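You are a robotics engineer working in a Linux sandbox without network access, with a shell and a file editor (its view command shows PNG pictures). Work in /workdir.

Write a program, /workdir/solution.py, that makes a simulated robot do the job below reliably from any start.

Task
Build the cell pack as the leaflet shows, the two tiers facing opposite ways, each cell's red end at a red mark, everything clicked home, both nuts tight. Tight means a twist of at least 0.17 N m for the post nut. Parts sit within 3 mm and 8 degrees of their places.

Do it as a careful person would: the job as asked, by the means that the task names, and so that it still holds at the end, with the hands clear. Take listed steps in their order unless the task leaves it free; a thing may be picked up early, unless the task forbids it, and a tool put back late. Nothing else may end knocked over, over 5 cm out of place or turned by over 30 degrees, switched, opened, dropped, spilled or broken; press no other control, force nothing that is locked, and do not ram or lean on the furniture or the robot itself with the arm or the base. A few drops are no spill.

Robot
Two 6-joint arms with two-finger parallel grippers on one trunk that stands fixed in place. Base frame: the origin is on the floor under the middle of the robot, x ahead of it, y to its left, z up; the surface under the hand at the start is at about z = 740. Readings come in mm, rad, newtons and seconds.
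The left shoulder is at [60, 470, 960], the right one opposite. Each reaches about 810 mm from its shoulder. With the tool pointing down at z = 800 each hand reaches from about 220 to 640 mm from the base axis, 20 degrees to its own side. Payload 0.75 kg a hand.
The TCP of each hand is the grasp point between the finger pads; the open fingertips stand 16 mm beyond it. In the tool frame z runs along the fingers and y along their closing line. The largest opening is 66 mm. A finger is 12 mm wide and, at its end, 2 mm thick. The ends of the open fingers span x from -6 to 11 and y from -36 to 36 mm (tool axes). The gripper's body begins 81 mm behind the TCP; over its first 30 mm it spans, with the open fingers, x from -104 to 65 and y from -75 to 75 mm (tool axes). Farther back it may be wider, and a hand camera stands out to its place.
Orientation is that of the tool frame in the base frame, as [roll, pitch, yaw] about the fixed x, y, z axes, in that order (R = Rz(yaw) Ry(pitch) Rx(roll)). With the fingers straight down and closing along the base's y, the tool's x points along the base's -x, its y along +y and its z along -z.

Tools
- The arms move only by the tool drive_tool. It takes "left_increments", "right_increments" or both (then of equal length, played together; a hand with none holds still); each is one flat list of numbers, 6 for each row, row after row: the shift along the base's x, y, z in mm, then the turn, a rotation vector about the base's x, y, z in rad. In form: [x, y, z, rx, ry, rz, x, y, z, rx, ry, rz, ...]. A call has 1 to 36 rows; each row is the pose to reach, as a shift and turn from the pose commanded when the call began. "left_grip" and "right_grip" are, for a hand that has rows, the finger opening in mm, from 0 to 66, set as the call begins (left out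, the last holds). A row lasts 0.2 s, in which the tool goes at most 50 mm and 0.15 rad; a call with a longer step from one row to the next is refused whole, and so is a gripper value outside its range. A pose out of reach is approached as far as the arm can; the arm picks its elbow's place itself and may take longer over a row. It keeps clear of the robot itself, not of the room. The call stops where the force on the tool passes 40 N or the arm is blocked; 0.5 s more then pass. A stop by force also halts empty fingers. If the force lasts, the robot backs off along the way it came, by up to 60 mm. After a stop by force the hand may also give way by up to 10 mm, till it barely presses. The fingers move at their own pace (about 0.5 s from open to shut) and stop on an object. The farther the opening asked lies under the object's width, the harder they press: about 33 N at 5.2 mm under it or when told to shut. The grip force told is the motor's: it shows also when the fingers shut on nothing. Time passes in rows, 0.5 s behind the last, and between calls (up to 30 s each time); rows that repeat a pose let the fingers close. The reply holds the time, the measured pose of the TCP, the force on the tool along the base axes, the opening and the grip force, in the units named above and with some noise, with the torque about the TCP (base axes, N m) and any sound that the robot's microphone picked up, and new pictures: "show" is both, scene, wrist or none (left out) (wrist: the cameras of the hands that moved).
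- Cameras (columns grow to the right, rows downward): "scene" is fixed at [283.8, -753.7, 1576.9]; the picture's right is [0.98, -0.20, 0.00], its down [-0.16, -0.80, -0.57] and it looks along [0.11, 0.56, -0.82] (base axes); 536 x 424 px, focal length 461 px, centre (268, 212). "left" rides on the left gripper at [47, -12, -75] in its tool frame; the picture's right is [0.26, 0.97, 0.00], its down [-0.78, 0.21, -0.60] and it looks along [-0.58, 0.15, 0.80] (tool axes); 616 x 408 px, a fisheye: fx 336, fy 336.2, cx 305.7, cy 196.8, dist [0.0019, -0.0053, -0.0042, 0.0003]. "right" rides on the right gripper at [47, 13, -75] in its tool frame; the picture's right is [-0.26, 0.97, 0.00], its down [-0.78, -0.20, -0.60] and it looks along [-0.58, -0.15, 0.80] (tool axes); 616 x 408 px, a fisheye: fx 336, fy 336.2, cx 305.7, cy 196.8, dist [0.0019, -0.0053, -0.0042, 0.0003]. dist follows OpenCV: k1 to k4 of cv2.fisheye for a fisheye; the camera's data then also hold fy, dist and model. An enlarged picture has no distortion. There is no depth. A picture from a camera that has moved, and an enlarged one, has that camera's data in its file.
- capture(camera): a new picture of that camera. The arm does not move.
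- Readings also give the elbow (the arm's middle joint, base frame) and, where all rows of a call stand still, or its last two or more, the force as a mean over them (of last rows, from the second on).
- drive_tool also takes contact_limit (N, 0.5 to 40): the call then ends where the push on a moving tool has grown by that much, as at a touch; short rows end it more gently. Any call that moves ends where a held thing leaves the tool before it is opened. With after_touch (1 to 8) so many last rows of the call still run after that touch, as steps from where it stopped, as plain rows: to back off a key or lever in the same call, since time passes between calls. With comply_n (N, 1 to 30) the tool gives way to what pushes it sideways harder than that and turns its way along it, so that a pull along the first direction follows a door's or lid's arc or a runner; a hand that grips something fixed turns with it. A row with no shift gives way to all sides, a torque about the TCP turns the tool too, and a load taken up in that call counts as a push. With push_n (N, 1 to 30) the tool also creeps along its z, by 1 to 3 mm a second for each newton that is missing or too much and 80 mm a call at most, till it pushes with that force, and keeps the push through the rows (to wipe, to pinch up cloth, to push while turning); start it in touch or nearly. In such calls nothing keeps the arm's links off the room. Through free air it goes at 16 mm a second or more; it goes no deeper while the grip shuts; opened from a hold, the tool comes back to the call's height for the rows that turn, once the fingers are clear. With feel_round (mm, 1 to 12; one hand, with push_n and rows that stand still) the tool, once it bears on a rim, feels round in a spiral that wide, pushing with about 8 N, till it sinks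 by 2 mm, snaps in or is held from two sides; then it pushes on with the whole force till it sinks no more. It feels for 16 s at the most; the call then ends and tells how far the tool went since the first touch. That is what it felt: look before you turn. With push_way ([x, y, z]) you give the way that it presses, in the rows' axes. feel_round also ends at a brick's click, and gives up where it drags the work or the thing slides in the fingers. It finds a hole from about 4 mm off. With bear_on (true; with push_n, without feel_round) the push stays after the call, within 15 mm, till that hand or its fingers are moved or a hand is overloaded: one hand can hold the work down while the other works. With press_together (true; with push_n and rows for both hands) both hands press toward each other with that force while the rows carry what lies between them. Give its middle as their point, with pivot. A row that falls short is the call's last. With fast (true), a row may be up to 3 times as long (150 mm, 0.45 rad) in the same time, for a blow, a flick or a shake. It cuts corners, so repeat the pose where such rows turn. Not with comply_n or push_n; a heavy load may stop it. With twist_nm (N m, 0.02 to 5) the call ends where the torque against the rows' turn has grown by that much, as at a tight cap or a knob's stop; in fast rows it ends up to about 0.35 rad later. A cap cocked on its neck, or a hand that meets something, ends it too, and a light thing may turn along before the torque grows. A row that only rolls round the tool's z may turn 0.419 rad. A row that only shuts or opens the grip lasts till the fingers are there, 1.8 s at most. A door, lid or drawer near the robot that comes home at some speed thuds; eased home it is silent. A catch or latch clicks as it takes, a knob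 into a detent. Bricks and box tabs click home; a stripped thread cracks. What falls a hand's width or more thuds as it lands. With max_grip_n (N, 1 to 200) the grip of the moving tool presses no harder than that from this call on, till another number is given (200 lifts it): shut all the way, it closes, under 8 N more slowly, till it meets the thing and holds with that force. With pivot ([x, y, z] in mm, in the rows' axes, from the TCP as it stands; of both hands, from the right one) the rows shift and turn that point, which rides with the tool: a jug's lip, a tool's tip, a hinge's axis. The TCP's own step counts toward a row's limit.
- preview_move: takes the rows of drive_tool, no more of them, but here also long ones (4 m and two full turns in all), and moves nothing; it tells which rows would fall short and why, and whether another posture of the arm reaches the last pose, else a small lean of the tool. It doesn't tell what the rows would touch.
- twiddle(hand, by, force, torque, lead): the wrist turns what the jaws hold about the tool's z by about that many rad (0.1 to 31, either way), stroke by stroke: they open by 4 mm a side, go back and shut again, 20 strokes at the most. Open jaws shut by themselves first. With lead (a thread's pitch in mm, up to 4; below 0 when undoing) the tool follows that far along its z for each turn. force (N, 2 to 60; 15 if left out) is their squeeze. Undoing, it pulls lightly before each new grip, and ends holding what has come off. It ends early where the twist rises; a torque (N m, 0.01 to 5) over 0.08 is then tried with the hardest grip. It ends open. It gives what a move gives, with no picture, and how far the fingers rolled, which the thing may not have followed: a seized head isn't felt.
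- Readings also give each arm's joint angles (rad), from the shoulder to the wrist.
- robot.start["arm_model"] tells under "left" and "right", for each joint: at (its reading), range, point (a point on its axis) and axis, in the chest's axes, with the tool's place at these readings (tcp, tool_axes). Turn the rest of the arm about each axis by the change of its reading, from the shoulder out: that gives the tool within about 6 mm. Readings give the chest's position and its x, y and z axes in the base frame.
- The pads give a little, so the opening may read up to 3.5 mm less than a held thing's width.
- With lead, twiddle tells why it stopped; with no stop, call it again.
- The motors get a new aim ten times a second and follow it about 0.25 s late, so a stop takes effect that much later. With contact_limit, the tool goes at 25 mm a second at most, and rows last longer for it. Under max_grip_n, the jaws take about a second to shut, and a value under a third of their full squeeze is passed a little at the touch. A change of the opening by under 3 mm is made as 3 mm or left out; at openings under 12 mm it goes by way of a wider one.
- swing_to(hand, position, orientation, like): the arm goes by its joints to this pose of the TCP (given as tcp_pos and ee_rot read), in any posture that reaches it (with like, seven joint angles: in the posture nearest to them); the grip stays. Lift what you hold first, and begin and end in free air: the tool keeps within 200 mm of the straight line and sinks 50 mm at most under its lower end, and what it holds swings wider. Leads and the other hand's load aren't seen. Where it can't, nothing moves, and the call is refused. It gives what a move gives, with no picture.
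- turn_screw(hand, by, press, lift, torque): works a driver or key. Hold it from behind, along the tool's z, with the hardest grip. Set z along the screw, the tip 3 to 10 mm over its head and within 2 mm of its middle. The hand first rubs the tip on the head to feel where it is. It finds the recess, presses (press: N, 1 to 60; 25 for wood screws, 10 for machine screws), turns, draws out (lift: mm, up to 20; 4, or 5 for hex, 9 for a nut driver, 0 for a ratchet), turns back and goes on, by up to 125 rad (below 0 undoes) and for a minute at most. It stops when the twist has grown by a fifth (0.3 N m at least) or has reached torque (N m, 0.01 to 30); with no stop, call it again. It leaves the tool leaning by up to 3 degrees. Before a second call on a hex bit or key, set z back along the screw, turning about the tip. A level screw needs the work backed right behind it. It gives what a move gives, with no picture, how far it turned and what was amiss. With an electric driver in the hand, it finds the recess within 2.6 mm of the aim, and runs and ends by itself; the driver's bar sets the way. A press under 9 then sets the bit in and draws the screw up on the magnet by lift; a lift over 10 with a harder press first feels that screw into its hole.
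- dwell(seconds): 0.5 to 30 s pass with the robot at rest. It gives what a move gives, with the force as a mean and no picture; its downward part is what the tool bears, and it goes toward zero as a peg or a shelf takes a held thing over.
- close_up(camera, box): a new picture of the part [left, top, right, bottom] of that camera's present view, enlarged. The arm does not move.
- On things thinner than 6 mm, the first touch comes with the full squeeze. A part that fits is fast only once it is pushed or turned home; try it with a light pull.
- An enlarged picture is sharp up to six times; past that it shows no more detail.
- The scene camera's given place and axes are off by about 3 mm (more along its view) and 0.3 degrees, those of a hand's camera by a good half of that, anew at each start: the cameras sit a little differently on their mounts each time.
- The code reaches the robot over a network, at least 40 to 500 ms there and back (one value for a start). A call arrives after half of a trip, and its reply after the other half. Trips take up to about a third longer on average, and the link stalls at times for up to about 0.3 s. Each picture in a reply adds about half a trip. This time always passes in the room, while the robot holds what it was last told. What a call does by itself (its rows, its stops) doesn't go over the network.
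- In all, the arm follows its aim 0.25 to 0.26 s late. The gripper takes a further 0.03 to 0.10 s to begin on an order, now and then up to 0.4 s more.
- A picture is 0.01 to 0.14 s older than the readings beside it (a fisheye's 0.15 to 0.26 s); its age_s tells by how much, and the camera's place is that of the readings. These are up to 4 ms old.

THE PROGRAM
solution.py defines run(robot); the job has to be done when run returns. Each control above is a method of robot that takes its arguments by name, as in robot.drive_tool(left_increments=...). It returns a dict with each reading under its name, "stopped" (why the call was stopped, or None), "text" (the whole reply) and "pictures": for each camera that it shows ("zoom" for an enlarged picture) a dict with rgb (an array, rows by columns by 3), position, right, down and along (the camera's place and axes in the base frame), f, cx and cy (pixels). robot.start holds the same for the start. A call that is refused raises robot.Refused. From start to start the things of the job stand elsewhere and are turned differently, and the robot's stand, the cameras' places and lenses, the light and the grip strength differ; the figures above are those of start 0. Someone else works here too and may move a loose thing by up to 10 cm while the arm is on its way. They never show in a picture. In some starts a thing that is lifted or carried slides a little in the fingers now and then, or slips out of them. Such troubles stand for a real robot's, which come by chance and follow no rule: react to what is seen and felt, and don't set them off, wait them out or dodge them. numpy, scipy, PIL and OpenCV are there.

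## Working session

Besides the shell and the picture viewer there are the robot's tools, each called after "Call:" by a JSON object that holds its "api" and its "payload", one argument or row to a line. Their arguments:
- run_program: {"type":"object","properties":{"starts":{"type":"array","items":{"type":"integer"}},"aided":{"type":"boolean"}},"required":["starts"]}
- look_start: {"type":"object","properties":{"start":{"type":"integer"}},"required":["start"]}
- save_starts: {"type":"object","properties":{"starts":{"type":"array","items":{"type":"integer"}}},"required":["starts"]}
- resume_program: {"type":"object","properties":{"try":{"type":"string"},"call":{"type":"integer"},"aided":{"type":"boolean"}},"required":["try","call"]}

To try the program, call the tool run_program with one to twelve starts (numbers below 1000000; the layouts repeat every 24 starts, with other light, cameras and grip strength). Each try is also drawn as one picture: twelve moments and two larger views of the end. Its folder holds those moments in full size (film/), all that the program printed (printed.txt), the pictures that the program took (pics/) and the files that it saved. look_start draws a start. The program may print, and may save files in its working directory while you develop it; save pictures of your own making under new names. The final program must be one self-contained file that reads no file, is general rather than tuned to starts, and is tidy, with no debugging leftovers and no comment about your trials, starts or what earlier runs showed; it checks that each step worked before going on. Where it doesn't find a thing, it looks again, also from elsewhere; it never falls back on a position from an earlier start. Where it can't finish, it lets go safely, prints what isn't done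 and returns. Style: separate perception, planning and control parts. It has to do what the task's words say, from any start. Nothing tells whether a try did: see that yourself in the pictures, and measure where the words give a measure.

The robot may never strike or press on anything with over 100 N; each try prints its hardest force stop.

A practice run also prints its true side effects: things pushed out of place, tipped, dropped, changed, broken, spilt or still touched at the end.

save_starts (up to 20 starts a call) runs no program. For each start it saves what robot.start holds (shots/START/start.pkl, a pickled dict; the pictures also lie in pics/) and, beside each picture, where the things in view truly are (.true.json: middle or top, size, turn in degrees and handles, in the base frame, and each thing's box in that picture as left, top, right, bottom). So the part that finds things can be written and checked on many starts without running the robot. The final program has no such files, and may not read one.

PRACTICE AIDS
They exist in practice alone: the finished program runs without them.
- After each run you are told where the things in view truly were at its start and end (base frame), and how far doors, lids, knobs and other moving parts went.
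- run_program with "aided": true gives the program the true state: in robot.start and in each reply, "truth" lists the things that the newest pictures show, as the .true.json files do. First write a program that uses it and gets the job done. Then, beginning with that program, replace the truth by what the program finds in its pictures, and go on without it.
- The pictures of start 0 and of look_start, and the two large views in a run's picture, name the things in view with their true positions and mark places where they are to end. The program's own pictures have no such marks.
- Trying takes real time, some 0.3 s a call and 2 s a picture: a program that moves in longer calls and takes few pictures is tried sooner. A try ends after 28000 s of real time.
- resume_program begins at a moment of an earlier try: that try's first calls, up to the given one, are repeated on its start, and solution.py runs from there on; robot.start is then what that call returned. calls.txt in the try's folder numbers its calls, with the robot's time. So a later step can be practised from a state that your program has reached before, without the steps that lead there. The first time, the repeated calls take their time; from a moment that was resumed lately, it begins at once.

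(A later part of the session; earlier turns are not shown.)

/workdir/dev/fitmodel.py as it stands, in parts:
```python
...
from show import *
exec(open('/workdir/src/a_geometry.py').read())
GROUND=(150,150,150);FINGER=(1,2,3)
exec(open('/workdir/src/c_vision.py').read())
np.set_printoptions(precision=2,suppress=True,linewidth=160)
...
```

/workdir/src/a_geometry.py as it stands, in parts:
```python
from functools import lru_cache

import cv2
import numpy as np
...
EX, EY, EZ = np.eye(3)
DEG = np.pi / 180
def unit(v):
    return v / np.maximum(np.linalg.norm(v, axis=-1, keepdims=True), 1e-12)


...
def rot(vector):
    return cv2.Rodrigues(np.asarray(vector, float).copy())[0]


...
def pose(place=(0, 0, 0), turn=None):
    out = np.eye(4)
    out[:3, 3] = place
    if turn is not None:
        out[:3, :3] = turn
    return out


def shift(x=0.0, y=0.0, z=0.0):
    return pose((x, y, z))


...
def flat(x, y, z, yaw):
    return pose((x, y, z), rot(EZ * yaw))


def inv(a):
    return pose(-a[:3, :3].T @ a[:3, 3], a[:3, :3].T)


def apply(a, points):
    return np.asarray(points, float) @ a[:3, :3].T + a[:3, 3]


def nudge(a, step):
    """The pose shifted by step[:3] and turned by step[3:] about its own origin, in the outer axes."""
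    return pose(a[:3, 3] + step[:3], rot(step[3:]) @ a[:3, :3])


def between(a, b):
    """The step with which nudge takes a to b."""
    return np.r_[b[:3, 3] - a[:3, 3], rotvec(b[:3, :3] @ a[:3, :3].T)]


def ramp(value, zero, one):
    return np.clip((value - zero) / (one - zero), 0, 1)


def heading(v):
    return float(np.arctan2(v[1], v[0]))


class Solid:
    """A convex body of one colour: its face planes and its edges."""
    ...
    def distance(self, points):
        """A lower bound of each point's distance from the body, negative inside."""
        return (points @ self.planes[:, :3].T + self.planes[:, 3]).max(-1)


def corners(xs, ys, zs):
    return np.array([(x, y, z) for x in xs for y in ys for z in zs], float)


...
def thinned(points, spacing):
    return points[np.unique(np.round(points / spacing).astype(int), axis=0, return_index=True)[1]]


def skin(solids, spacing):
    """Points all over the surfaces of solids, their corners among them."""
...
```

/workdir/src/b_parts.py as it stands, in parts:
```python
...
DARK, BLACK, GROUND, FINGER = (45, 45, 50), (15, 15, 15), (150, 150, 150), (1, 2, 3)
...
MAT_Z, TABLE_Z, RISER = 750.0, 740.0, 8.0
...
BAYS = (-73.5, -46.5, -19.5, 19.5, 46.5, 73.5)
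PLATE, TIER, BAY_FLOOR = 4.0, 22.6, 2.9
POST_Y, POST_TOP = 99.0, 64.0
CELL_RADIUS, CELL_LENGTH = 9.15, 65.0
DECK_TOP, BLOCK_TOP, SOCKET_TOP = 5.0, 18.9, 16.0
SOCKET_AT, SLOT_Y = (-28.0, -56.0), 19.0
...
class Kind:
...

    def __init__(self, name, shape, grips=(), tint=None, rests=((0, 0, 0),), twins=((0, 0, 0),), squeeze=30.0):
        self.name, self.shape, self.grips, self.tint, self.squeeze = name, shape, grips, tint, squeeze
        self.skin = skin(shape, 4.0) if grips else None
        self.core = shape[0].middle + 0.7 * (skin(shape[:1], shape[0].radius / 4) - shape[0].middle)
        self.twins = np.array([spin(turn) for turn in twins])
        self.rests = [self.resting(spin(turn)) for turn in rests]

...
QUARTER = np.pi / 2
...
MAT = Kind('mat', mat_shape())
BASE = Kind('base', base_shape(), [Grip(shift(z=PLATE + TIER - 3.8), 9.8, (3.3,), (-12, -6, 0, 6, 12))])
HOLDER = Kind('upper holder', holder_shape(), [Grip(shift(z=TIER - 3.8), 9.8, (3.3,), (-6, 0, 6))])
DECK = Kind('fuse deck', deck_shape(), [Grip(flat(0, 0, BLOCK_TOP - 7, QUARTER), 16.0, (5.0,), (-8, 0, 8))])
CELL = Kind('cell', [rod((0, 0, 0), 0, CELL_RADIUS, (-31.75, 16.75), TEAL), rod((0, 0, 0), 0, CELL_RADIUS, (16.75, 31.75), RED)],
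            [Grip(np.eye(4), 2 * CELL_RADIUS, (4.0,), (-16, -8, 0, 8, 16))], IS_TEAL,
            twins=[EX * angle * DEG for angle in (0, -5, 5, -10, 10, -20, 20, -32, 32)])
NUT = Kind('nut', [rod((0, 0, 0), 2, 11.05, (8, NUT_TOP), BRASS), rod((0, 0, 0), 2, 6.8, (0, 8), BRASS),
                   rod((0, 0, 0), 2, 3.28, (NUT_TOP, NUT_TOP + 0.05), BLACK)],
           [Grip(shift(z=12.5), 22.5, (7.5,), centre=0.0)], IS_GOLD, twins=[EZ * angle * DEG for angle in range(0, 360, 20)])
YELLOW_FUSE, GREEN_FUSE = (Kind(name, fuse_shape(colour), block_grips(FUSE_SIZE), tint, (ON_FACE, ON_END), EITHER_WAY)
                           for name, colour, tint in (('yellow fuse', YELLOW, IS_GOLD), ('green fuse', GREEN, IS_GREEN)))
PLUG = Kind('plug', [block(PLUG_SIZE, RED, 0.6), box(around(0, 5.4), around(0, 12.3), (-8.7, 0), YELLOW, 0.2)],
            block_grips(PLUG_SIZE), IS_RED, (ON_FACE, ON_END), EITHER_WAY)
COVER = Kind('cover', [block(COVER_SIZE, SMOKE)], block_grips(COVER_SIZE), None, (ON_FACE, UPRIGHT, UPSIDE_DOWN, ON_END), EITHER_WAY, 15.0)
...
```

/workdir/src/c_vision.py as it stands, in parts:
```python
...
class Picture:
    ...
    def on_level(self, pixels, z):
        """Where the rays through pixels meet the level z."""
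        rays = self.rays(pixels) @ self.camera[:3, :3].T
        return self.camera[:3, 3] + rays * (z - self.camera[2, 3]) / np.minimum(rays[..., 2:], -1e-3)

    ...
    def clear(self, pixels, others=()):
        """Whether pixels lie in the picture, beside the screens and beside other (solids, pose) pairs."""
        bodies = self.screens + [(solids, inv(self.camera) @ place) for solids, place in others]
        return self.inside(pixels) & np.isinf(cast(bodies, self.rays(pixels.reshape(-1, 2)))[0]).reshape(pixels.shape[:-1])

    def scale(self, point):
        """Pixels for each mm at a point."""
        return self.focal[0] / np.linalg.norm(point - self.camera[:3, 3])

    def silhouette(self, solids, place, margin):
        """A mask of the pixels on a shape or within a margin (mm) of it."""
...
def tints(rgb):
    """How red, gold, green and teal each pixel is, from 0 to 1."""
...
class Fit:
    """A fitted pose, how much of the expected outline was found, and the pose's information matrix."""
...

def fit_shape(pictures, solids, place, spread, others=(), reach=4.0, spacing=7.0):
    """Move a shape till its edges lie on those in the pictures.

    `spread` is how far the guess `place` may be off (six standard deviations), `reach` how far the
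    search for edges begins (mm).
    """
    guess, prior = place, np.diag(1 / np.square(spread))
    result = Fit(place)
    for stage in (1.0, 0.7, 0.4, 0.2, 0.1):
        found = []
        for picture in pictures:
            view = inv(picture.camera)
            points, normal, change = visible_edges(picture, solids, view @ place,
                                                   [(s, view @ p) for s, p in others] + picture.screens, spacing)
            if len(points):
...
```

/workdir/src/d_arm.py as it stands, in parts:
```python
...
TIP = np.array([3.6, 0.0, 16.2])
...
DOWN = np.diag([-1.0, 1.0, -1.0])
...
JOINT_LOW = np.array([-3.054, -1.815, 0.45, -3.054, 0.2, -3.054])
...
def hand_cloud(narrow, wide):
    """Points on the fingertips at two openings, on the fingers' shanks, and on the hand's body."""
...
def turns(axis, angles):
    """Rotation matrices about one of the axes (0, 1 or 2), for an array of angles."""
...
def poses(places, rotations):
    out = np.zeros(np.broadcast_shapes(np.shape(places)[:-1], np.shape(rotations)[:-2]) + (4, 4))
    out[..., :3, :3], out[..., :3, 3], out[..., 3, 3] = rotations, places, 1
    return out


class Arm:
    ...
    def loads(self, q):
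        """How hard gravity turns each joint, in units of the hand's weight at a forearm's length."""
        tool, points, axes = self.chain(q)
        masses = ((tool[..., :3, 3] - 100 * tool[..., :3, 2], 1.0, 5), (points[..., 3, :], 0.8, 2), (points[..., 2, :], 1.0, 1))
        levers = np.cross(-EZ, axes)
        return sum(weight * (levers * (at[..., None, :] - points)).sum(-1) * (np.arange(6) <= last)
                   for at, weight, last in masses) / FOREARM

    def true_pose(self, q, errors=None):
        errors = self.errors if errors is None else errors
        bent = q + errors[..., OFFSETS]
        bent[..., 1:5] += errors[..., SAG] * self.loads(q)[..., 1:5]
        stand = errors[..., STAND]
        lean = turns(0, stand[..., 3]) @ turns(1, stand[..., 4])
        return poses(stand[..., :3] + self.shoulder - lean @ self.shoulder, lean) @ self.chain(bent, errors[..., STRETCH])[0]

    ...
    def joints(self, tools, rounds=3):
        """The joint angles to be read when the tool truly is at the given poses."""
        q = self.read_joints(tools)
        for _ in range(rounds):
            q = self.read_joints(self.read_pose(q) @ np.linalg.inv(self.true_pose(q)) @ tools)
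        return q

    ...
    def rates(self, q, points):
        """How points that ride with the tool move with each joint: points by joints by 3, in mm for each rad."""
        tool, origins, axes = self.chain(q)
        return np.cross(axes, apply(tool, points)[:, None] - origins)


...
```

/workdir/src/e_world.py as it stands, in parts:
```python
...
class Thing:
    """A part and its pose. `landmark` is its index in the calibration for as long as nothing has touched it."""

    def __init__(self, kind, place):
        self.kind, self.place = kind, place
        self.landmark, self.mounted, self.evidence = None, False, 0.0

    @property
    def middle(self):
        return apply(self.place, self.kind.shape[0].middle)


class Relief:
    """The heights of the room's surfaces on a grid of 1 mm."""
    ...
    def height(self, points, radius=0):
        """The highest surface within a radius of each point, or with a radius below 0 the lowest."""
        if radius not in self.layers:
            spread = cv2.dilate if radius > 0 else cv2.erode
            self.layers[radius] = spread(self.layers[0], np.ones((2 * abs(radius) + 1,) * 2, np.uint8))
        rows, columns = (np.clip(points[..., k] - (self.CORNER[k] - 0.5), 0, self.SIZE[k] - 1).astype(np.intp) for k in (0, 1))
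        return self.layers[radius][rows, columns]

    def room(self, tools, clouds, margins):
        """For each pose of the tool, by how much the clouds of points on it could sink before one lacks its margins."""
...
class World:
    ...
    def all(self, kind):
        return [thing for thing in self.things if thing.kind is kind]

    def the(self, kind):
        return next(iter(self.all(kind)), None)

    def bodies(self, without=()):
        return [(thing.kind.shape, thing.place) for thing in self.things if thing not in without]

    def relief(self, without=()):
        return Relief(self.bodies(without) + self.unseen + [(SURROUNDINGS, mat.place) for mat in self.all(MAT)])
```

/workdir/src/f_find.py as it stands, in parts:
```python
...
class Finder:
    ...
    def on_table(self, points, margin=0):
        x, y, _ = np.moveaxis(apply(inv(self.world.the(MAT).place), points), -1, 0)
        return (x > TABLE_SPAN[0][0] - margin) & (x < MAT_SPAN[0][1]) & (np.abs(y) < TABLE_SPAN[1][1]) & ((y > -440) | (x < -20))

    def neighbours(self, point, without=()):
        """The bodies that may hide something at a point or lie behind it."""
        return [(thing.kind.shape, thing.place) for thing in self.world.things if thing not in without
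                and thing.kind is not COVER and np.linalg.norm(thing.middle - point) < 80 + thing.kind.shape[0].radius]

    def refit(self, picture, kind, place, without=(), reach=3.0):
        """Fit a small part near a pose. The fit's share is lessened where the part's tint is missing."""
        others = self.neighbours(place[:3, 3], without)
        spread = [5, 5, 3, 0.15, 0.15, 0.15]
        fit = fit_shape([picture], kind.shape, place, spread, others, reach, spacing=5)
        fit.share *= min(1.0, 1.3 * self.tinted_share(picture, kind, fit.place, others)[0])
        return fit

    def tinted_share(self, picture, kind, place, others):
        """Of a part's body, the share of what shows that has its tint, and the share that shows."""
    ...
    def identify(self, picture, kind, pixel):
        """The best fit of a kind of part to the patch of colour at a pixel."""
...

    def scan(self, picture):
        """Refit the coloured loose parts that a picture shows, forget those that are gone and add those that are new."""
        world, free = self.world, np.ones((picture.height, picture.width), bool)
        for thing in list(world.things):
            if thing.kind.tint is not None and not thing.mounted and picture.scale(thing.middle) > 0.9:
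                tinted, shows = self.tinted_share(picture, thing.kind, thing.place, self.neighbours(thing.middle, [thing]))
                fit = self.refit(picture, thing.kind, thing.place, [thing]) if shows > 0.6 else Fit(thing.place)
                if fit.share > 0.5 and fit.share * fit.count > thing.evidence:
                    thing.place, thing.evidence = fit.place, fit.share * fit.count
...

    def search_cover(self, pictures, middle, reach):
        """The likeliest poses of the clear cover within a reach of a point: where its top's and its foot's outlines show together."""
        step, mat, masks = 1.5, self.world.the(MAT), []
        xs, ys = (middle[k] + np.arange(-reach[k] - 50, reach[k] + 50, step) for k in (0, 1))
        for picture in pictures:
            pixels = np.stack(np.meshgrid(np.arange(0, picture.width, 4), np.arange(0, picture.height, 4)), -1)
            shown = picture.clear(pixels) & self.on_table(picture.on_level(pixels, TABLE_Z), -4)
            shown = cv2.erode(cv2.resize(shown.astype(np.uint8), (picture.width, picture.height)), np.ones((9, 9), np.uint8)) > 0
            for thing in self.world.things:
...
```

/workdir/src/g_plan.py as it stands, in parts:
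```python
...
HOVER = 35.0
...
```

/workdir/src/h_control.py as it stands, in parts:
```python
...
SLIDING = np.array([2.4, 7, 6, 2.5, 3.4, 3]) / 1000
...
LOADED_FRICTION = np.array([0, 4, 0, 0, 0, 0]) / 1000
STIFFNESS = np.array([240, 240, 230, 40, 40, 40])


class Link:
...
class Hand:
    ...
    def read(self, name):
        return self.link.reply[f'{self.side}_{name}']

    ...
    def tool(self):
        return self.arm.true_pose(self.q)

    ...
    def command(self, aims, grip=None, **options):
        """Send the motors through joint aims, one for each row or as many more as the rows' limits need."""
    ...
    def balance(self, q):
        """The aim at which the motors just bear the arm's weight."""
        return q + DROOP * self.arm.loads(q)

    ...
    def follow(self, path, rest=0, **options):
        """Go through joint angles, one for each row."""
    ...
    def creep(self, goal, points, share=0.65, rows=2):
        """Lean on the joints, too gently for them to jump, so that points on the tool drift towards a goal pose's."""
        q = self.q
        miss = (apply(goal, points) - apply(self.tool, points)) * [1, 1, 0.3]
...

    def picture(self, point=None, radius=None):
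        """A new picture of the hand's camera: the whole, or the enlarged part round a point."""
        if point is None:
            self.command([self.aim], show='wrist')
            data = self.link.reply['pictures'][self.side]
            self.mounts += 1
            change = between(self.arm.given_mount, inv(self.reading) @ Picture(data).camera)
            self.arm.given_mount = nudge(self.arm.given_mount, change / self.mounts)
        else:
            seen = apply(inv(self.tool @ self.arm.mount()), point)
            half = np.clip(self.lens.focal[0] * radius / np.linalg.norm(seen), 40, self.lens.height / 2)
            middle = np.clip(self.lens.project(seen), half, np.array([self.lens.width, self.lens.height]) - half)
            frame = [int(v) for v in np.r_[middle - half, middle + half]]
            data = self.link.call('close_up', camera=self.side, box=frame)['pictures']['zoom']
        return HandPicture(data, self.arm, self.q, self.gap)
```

View /workdir/start0/pics/000_scene.png

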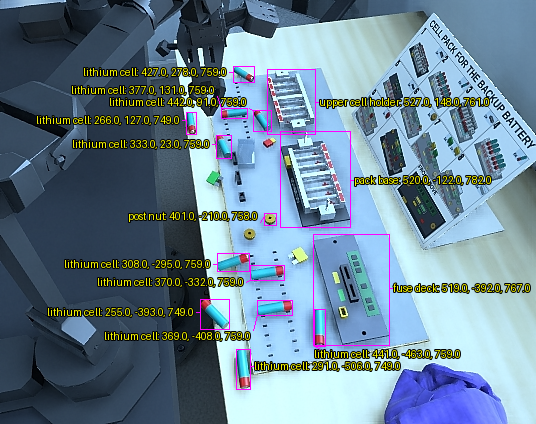

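```bash
cd /workdir; python3 - <<'EOF'
import re
def sub(f,a,b,n=1):
    s=open(f).read();assert a in s,(f,a);open(f,'w').write(s.replace(a,b,n))
sub('src/a_geometry.py','from functools import lru_cache\n','from functools import lru_cache\nfrom itertools import product\n')
sub('src/a_geometry.py','''def corners(xs, ys, zs):''','''def moved(solids, place):
    return [Solid(apply(place, solid.points), solid.colour, solid.traced) for solid in solids]


def corners(xs, ys, zs):''')
sub('src/b_parts.py','squeeze=30.0','squeeze=200.0')
open('src/b_parts.py','a').write('''

class Seat:
    """A part's `home` in the pack. Its `guides` meet the pack `entry` above that, and it may be let go up to `give` above it."""

    def __init__(self, name, kind, home, entry, guides, give=0.0):
        self.name, self.kind, self.home, self.entry, self.guides, self.give = name, kind, home, entry, np.array(guides, float), give
        self.shape = moved(kind.shape, home)


def cell_seats(tier, z, yaw):
    return [Seat(f'{tier} cell {k + 1}', CELL, flat(0, BAYS[k], z + BAY_FLOOR + CELL_RADIUS, yaw), 20.0, [(-32, 0, 0), (32, 0, 0)], 10.5)
            for k in (5, 4, 0, 1, 2, 3)]


HOLDER_Z, DECK_Z = PLATE + TIER, PLATE + 2 * TIER
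HOLES, BLADES = [(0, -POST_Y, 0), (0, POST_Y, 0)], [(0, -8, -11.75), (0, 8, -11.75)]
LOWER_CELLS, UPPER_CELLS = cell_seats('lower', PLATE, 0), cell_seats('upper', HOLDER_Z, np.pi)
HOLDER_SEAT = Seat('upper holder', HOLDER, flat(0, 0, HOLDER_Z, np.pi), POST_TOP - HOLDER_Z, HOLES)
DECK_SEAT = Seat('fuse deck', DECK, shift(z=DECK_Z), POST_TOP - DECK_Z, HOLES)
NUT_SEATS = [Seat(f'{side} nut', NUT, shift(0, y, DECK_Z + DECK_TOP), POST_TOP - DECK_Z - DECK_TOP, [(0, 0, 0)])
             for side, y in (('left', POST_Y), ('right', -POST_Y))]
FUSE_SEATS = [Seat(kind.name, kind, shift(0, y, DECK_Z + BLOCK_TOP), 11.75, BLADES) for kind, y in ((YELLOW_FUSE, SLOT_Y), (GREEN_FUSE, -SLOT_Y))]
COVER_SEAT = Seat('cover', COVER, shift(z=DECK_Z + DECK_TOP), BLOCK_TOP - DECK_TOP, [(0, -38, 0), (0, 38, 0)])
PLUG_SEAT = Seat('plug', PLUG, shift(*SOCKET_AT, DECK_Z + SOCKET_TOP), 8.7, [(0, -5, -8.7), (0, 5, -8.7)])
''')
sub('src/c_vision.py','others=(), reach=4.0, spacing=7.0):','others=(), reach=4.0, spacing=7.0, axes=np.eye(3)):')
sub('src/c_vision.py','''`spread` is how far the guess `place` may be off (six standard deviations), `reach` how far the
    search for edges begins (mm).''','''`spread` is how far the guess `place` may be off (six standard deviations, along and about `axes`),
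    `reach` how far the search for edges begins (mm).''')
sub('src/c_vision.py',"guess, prior = place, np.diag(1 / np.square(spread))","guess, prior = place, np.kron(np.eye(2), axes) / np.square(spread) @ np.kron(np.eye(2), axes).T")
sub('src/e_world.py','''    """A part and its pose. `landmark` is its index in the calibration for as long as nothing has touched it."""''',
'''    """A part and its pose. It has a `seat` once it is in the pack, and a `landmark` while it serves the calibration."""''')
sub('src/e_world.py',"self.landmark, self.mounted, self.evidence = None, False, 0.0","self.landmark, self.seat, self.evidence = None, None, 0.0")
sub('src/e_world.py','''    def bodies(self, without=()):''','''    def loose(self, kind):
        return [thing for thing in self.all(kind) if thing.seat is None]

    def pack(self):
        """The base and all that has been put into it."""
        return [self.the(BASE)] + [thing for thing in self.things if thing.seat]

    def move_pack(self, place):
        for thing in self.pack():
            thing.place = place @ thing.seat.home if thing.seat else place

    def bodies(self, without=()):''')
sub('src/e_world.py','''    def relief(self, without=()):
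        return Relief(self.bodies(without) + self.unseen +''','''    def relief(self, without=(), reserved=()):
        return Relief(self.bodies(without) + self.unseen + list(reserved) +''')

s=open('src/f_find.py').read()
a=s.index('    def scan(self');b=s.index('    def search_cover')
s=s[:a]+'''    def recheck(self, picture, thing):
        """A new fit of a known small part, or None if too little of it shows."""
        if picture.scale(thing.middle) < 0.9 or self.tinted_share(picture, thing.kind, thing.place, self.neighbours(thing.middle, [thing]))[1] < 0.6:
            return None
        fit = self.refit(picture, thing.kind, thing.place, [thing])
        if fit.share < 0.7:
            again = self.refit(picture, thing.kind, self.refit(picture, thing.kind, thing.place, [thing], 8.0).place, [thing])
            fit = again if again.share > fit.share else fit
        return fit

    def crowded(self, kind, place):
        """Whether a part would be inside another one."""
        return any(solid.distance(apply(inv(at) @ place, kind.core)).min() < 0
                   for solids, at in self.neighbours(place[:3, 3]) if solids is not MAT.shape for solid in solids)

    def discover(self, picture, free):
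        """Yield the kind and fit of each coloured part that lies on the free pixels."""
        tint = tints(picture.rgb)
        pixels = np.argwhere(free & (tint.max(2) > 0.5))[:, ::-1]
        points = picture.on_level(pixels, MAT_Z + 5)
        usable = pixels[picture.clear(pixels) & self.on_table(points, 30) & (np.linalg.norm(points - picture.camera[:3, 3], axis=1) < 380)]
        free = np.zeros_like(free)
        free[usable[:, 1], usable[:, 0]] = True
        for kinds in ((CELL,), (PLUG,), (GREEN_FUSE,), (YELLOW_FUSE, NUT)):
            while True:
                _, labels, sizes, middles = cv2.connectedComponentsWithStats((free & (tint[..., kinds[0].tint] > 0.5)).astype(np.uint8))
                k = 1 + sizes[1:, 4].argmax() if len(sizes) > 1 else 0
                if not k or sizes[k, 4] < (300 if CELL in kinds else 110) * picture.scale(picture.on_level(middles[k], MAT_Z)) ** 2:
                    break
                fit, kind = max(((self.identify(picture, kind, middles[k]), kind) for kind in kinds), key=lambda pair: pair[0].share)
                covered = picture.silhouette(kind.shape, fit.place, 3.0)
                if fit.share > 0.55 and self.tinted_share(picture, kind, fit.place, [])[1] > 0.6 and (covered & (labels == k)).any():
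                    yield kind, fit
                    free &= ~covered
                else:
                    free &= labels != k

    def scan(self, picture):
        """Refit the coloured loose parts that a picture shows, add those that are new and forget those that are gone."""
        world, free, doubtful = self.world, np.ones((picture.height, picture.width), bool), []
        for thing in list(world.things):
            fit = self.recheck(picture, thing) if thing.kind.tint is not None and not thing.seat else None
            if fit is not None and fit.share < 0.5:
                doubtful.append(thing)
                world.things.remove(thing)
            elif thing.kind not in (MAT, COVER):
                free &= ~picture.silhouette(thing.kind.shape, thing.place if fit is None else fit.place, 3.0)
                if fit is not None and fit.share * fit.count > 0.7 * thing.evidence:
                    thing.place, thing.evidence = fit.place, fit.share * fit.count
        for kind, fit in self.discover(picture, free):
            if not self.crowded(kind, fit.place):
                same = [old for old in doubtful if old.kind is kind and np.linalg.norm(old.place[:3, 3] - fit.place[:3, 3]) < 30]
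                thing = doubtful.pop(doubtful.index(same[0])) if same else Thing(kind, fit.place)
                thing.place, thing.evidence = fit.place, fit.share * fit.count
                world.things.append(thing)
        for thing in doubtful:
            if not self.crowded(thing.kind, thing.place) and self.tinted_share(picture, thing.kind, thing.place, self.neighbours(thing.middle))[0] > 0.3:
                world.things.append(thing)

    def track_pack(self, picture, reach=4.0):
        """Measure where the pack stands. Returns whether it was found."""
        pack = self.world.pack()
        shape = BASE.shape + [solid for thing in pack[1:] if thing.kind is not COVER for solid in thing.seat.shape]
        others, place = self.world.bodies(without=pack), pack[0].place
        fit = Fit(flat(*place[:2, 3], MAT_Z, heading(place[:, 0])))
        for limit, spread in ((reach, [5, 5, 1, 0.005, 0.005, 0.03]), (1.5, [2, 2, 2, 0.01, 0.01, 0.02])):
            fit = fit_shape([picture], shape, fit.place, spread, others, limit)
        if fit.share > 0.5 and fit.count > 40:
            self.world.move_pack(fit.place)
            return True
        return False

    def fit_held(self, picture, thing, reach=4.0):
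        """Fit the part that is between the fingers: it can only have slid and turned in their plane."""
        others = self.neighbours(thing.middle, [thing])
        fit = Fit(thing.place)
        for limit in (reach, 1.5):
            fit = fit_shape([picture], thing.kind.shape, fit.place, [2, 1, 1, 0.03, 0.1, 0.03], others, limit, 5, picture.tool[:3, :3])
        return fit

'''+s[b:]
open('src/f_find.py','w').write(s)

open('src/g_plan.py','a').write('''

LEANS = np.arange(-45, 46, 7.5) * DEG
GOOD_ENOUGH = 3.0


def raised(places, height):
    return shift(z=height) @ places


@lru_cache(maxsize=None)
def grasps_of(kind):
    """The ways to hold a part: the tool's poses in its frame, the widths between the fingers, and how poor each hold is."""
    grasps = []
    for grip in kind.grips:
        for flip, lean, spot, depth in product((0, np.pi), LEANS, grip.spots, grip.depths):
            turn, tip = rot(EY * lean) @ rot(EZ * flip) @ DOWN, np.array([spot, 0, 5 * abs(np.sin(lean)) - depth])
            grasps.append((grip.frame @ pose(tip - turn @ [grip.centre, 0, TIP[2]], turn), grip.width,
                           0.02 * abs(spot) + 0.15 * (grip.depths[0] - depth)))
    return [np.array(column) for column in zip(*grasps)]


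def reach_costs(arm, tools, rise=HOVER):
    """How awkward each pose of the tool is for the arm and its camera; inf where the arm can't come down to it."""
    tilt = np.arccos(np.clip(-tools[:, 2, 2], -1, 1))
    costs, some = np.full(len(tools), np.inf), np.flatnonzero(tilt < 68 * DEG)
    low, high = arm.joints(tools[some], 1), arm.joints(raised(tools[some], rise), 1)
    slack = np.minimum(arm.slack(low), arm.slack(high)) - (np.abs(low - high).max(1) > 1)
    grazing = np.arccos(np.clip(tools[some, 2, :3] @ unit(arm.given_mount[:3, 3] - TIP), -1, 1))
    costs[some] = np.where(slack > 0.03, tilt[some] ** 2 + 2 * ramp(slack, 0.35, 0) ** 2 + ramp(grazing, 45 * DEG, 90 * DEG), np.inf)
    return costs


class Stances:
    """For each grasp of a part at a pose, with one arm: its cost, the best twin of that pose, the fingers' opening and the lift needed.

    The fingers open by one of `spreads` (mm, cost) beyond the part's width; the part may stay up to `give` above the pose.
    """

    PICKING, PUTTING = ((12, 0.0), (6, 0.8)), ((3.5, 0.0),)

    def __init__(self, arm, relief, kind, place, spreads, give=0.0, rise=HOVER, wanted=True):
        grasps, widths, _ = grasps_of(kind)
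        twins = place @ kind.twins
        twin, grasp = np.nonzero(np.broadcast_to(wanted, (len(twins), len(grasps))))
        tools = twins[twin] @ grasps[grasp]
        reach = reach_costs(arm, tools, rise) + 3 * tools[:, 2, 1] ** 2
        table = np.full((len(spreads), len(twins), len(grasps), 2), np.inf)
        for width, (k, (spread, penalty)) in product(set(widths), enumerate(spreads)):
            some = np.flatnonzero(np.isfinite(reach) & (widths[grasp] == width))
            clouds = hand_cloud(width, width + spread)
            lift = np.maximum(-relief.room(tools[some], clouds, Relief.TIGHT), 0)
            some, lift = some[lift <= give], lift[lift <= give]
            cramped = np.clip(-relief.room(tools[some], clouds, Relief.AMPLE) - lift, 0, 10)
            table[k, twin[some], grasp[some]] = np.stack([reach[some] + penalty + 0.15 * cramped + 0.15 * lift, lift], 1)
        spread, twin = np.divmod(table[..., 0].reshape(-1, len(grasps)).argmin(0), len(twins))
        self.arm, self.kind, self.twins, self.openings = arm, kind, kind.twins[twin], widths + np.array(spreads)[spread, 0]
        self.costs, self.lifts = table[spread, twin, np.arange(len(grasps))].T
        self.place = place


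class Transfer:
    """The best way for one arm to take a part from one stance to another."""

    def __init__(self, pick, put):
        grasps, widths, flaws = grasps_of(pick.kind)
        costs = pick.costs + put.costs + flaws
        k = costs.argmin()
        self.arm, self.cost, self.grasp, self.width = pick.arm, costs[k], grasps[k], widths[k]
        self.pick_twin, self.opening, self.goal, self.put_twin = pick.twins[k], pick.openings[k], put.place, put.twins[k]


def cheapest(plans):
    return min((plan for plan in plans if plan is not None and np.isfinite(plan.cost)), key=lambda plan: plan.cost, default=None)


def pick_stances(arms, relief, thing):
    return [Stances(arm, relief, thing.kind, thing.place, Stances.PICKING, give=1.0) for arm in arms]


def seat_stances(arms, relief, seat, pack):
    upright = np.abs(grasps_of(NUT)[0][:, 2, 2]) > 0.999 if seat.kind is NUT else True
    return [Stances(arm, relief, seat.kind, pack @ seat.home, Stances.PUTTING, seat.give + 1.0, seat.entry + 25, upright) for arm in arms]


def free_places(relief, kind, rests, near, count):
    """Poses in which a part can rest on level ground with room round it, at a number of spots near a point."""
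    spots = corners(np.arange(270, 621, 12), np.arange(-600, 601, 12), [0])
    spots[:, 2] = relief.height(spots)
    spots = spots[np.isin(spots[:, 2].round(), (MAT_Z, TABLE_Z))]
    spots, places = spots[np.argsort(np.linalg.norm(spots[:, :2] - near[:2], axis=1))], []
    for rest in rests:
        turned = poses(np.zeros(3), turns(2, np.arange(0, 360 if kind is not NUT else 1, 30) * DEG))
        feet = thinned(apply(rest, kind.skin) * [1, 1, 0], 10) @ turned[:, :3, :3].transpose(0, 2, 1)
        fits = np.stack([(relief.height(spots[:, None] + foot, 18).max(1) < spots[:, 2] + 0.5)
                         & (relief.height(spots[:, None] + 0.6 * foot, -8).min(1) > spots[:, 2] - 0.5) for foot in feet], 1)
        for _ in range(count):
            left = np.flatnonzero(fits.any(1))
            if len(left):
                k = left[fits[left[:8]].sum(1).argmax()]
                places += list(shift(*spots[k]) @ turned[fits[k]] @ rest)
                fits[np.linalg.norm(spots - spots[k], axis=1) < 55] = False
    return places


def plan_stopover(picks, puts, relief, kind):
    """The first of two transfers that take a part to its seat by way of a free place."""
    plans = []
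    for place in free_places(relief, kind, kind.rests, np.array([370, 0]), 7):
        first = cheapest(Transfer(pick, Stances(pick.arm, relief, kind, place, Stances.PICKING[:1], 1.0, wanted=np.isfinite(pick.costs)))
                         for pick in picks if np.isfinite(pick.costs).any())
        second = first and cheapest(Transfer(Stances(put.arm, relief, kind, place, Stances.PICKING[:1], 1.0, wanted=np.isfinite(put.costs)), put)
                                    for put in puts if np.isfinite(put.costs).any())
        if second:
            first.cost += second.cost
            plans.append(first)
    return cheapest(plans)


def plan_removal(picks, relief, thing):
    """A transfer of a part to a free place nearby."""
    plans = []
    for place in free_places(relief, thing.kind, thing.kind.rests, thing.middle, 5):
        plan = cheapest(Transfer(pick, Stances(pick.arm, relief, thing.kind, place, Stances.PICKING[:1], 1.0, wanted=np.isfinite(pick.costs)))
                        for pick in picks if np.isfinite(pick.costs).any())
        if plan:
            step = between(thing.place @ plan.pick_twin, place @ plan.put_twin)
            plan.cost += np.linalg.norm(step[:3]) / 300 + 0.3 * np.linalg.norm(step[3:])
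            plans.append(plan)
    return cheapest(plans)


def swept_by_base(start, goal, margin):
    """The room that the base takes on its way to a goal, with a margin there."""
    plate = corners((-56.3, 49.7), (-118, 118), (0, 40))
    return Solid(np.vstack([apply(start, plate), apply(goal, plate + margin * np.sign(plate) * [1, 1, 0])]), GROUND)


def plan_workplace(arms, world):
    """Where to slide the base so that each post is well within reach of an upright hand, and what is in the way of that."""
    base, mat, deck = (world.the(kind) for kind in (BASE, MAT, DECK))
    fixed = np.vstack([apply(mat.place, skin(MAT.shape[2:], 4.0)), apply(deck.place, DECK.skin)]) * [1, 1, 0] + EZ * (MAT_Z + 20)
    movable = [(thing, apply(thing.place, thing.kind.skin) * [1, 1, 0] + EZ * (MAT_Z + 20)) for thing in world.things if thing not in (base, mat, deck)]
    choices = []
    for x, y in product(range(430, 526, 5), range(-50, 51, 5)):
        goal = flat(x, y, MAT_Z, heading(mat.place[:, 0]))
        tools = [pose(apply(goal, (0, arm.sign * POST_Y, POST_TOP + 15)), DOWN) for arm in arms]
        slack = min(arm.joints(tool, 1)[2] - JOINT_LOW[2] for arm, tool in zip(arms, tools))
        if slack > 0.02 and swept_by_base(base.place, goal, 7).distance(fixed).min() > 0:
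            swept, wide = swept_by_base(base.place, goal, 7), swept_by_base(base.place, goal, 20)
            in_way = [thing for thing, points in movable if (swept if thing.kind is HOLDER else wide).distance(points).min() < 0]
            choices.append((len(in_way) + 5 * ramp(slack, 0.45, 0) ** 2 + abs(y) / 40, goal, in_way))
    return min(choices, key=lambda choice: choice[0])[1:] if choices else (None, [])


def plan_push(arms, relief, top, gap):
    """The arm and the tool's pose with which the fingertips best bear on the point `top`, whose y is their closing line."""
    tools = []
    for flip, lean in product((0, np.pi), LEANS):
        turn = rot(EY * lean) @ rot(EZ * flip) @ DOWN
        corner = TIP + 5 * EX * np.sign(-turn[2, 0]) * (abs(lean) > 0.01)
        tools.append(top @ pose(-turn @ corner, turn))
    tools = np.array(tools)
    blocked = np.where(relief.room(raised(tools, 3), hand_cloud(gap, gap)[1:], Relief.TIGHT[1:]) < 0, np.inf, 0)
    costs = np.array([reach_costs(arm, tools, 20) + blocked for arm in arms])
    a, k = np.unravel_index(costs.argmin(), costs.shape)
    return (arms[a], tools[k]) if np.isfinite(costs[a, k]) else (None, None)
''')

sub('src/h_control.py','''    def picture(self, point=None''','''    def line(self, goal, speed=8.0, **options):
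        """Move the tool straight to a pose, by about `speed` mm in a row."""
        start = self.tool
        step = between(start, goal)
        count = int(max(np.linalg.norm(step[:3]), 100 * np.linalg.norm(step[3:])) / speed) + 2
        shares = np.sin(np.linspace(0, QUARTER, count + 1)[1:]) if count > 2 else (0.5, 1)
        return self.follow(self.arm.joints(np.array([nudge(start, step * share) for share in shares])), **options)

    def miss(self, goal, points):
        """How far points on the tool are from where a goal pose has them: to the side, and in height."""
        off = apply(self.tool, points) - apply(goal, points)
        return np.linalg.norm(off[:, :2], axis=1).max(), off[:, 2].mean()

    def settle(self, goal, points, tolerance, tries=4):
        """Work points on the tool to within a tolerance of where a goal pose has them."""
        for _ in range(tries):
            aside, above = self.miss(goal, points)
            if max(aside, 0.7 * abs(above)) < tolerance:
                break
            if aside > 3 or abs(above) > 1.5:
                self.follow([self.arm.joints(goal)])
            else:
                self.creep(goal, points)

    def on_arc(self, goal, points):
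        """The tool's pose at its present height from which the shoulder alone would lower it to a goal pose."""
        q = self.arm.joints(goal)
        return self.arm.true_pose(q + SHOULDER * self.miss(goal, points)[1] / self.arm.rates(q, points)[:, 1, 2].mean())

    def align(self, goal, points, tolerance, tries=8):
        """Work points on the tool onto the shoulder's arc down to a goal pose. Returns how far they stay off."""
        for _ in range(tries):
            wanted = self.on_arc(goal, points)
            if self.miss(wanted, points)[0] < tolerance:
                break
            self.creep(wanted, points)
        return self.miss(self.on_arc(goal, points), points)[0]

    def sink(self, depth, points):
        """Lower points on the tool by the shoulder alone, which moves without jumps."""
        q = self.q
        turn = -depth / self.arm.rates(q, points)[:, 1, 2].mean()
        return self.follow([q + SHOULDER * turn * share for share in np.linspace(0, 1, int(depth / 2.5) + 2)[1:]], rest=1)

    def press(self, point, force, rows=6):
        """Push straight down with a point on the tool, and ease off again. Returns what was heard and the lowest pose."""
        q = self.q
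        torques = -force * self.arm.rates(q, [point])[0, :, 2] / 1000
        lead = torques / STIFFNESS + np.clip(torques / 0.3, -1, 1) * (SLIDING + LOADED_FRICTION * self.arm.loads(q))
        heard = self.command([self.balance(q) + lead * share for share in np.r_[np.linspace(0, 1, rows + 1)[1:], 1]])
        lowest = self.tool
        self.command(np.linspace(self.aim, self.balance(self.q), 4)[1:])
        return heard, lowest

    def grip(self, opening, **options):
        return self.command([self.aim], grip=opening, **options)

    def picture(self, point=None''')
sub('src/h_control.py',"STIFFNESS = np.array([240, 240, 230, 40, 40, 40])\n","STIFFNESS = np.array([240, 240, 230, 40, 40, 40])\nSHOULDER = np.eye(6)[1]\n")
EOF
```

```text
(no output)
```

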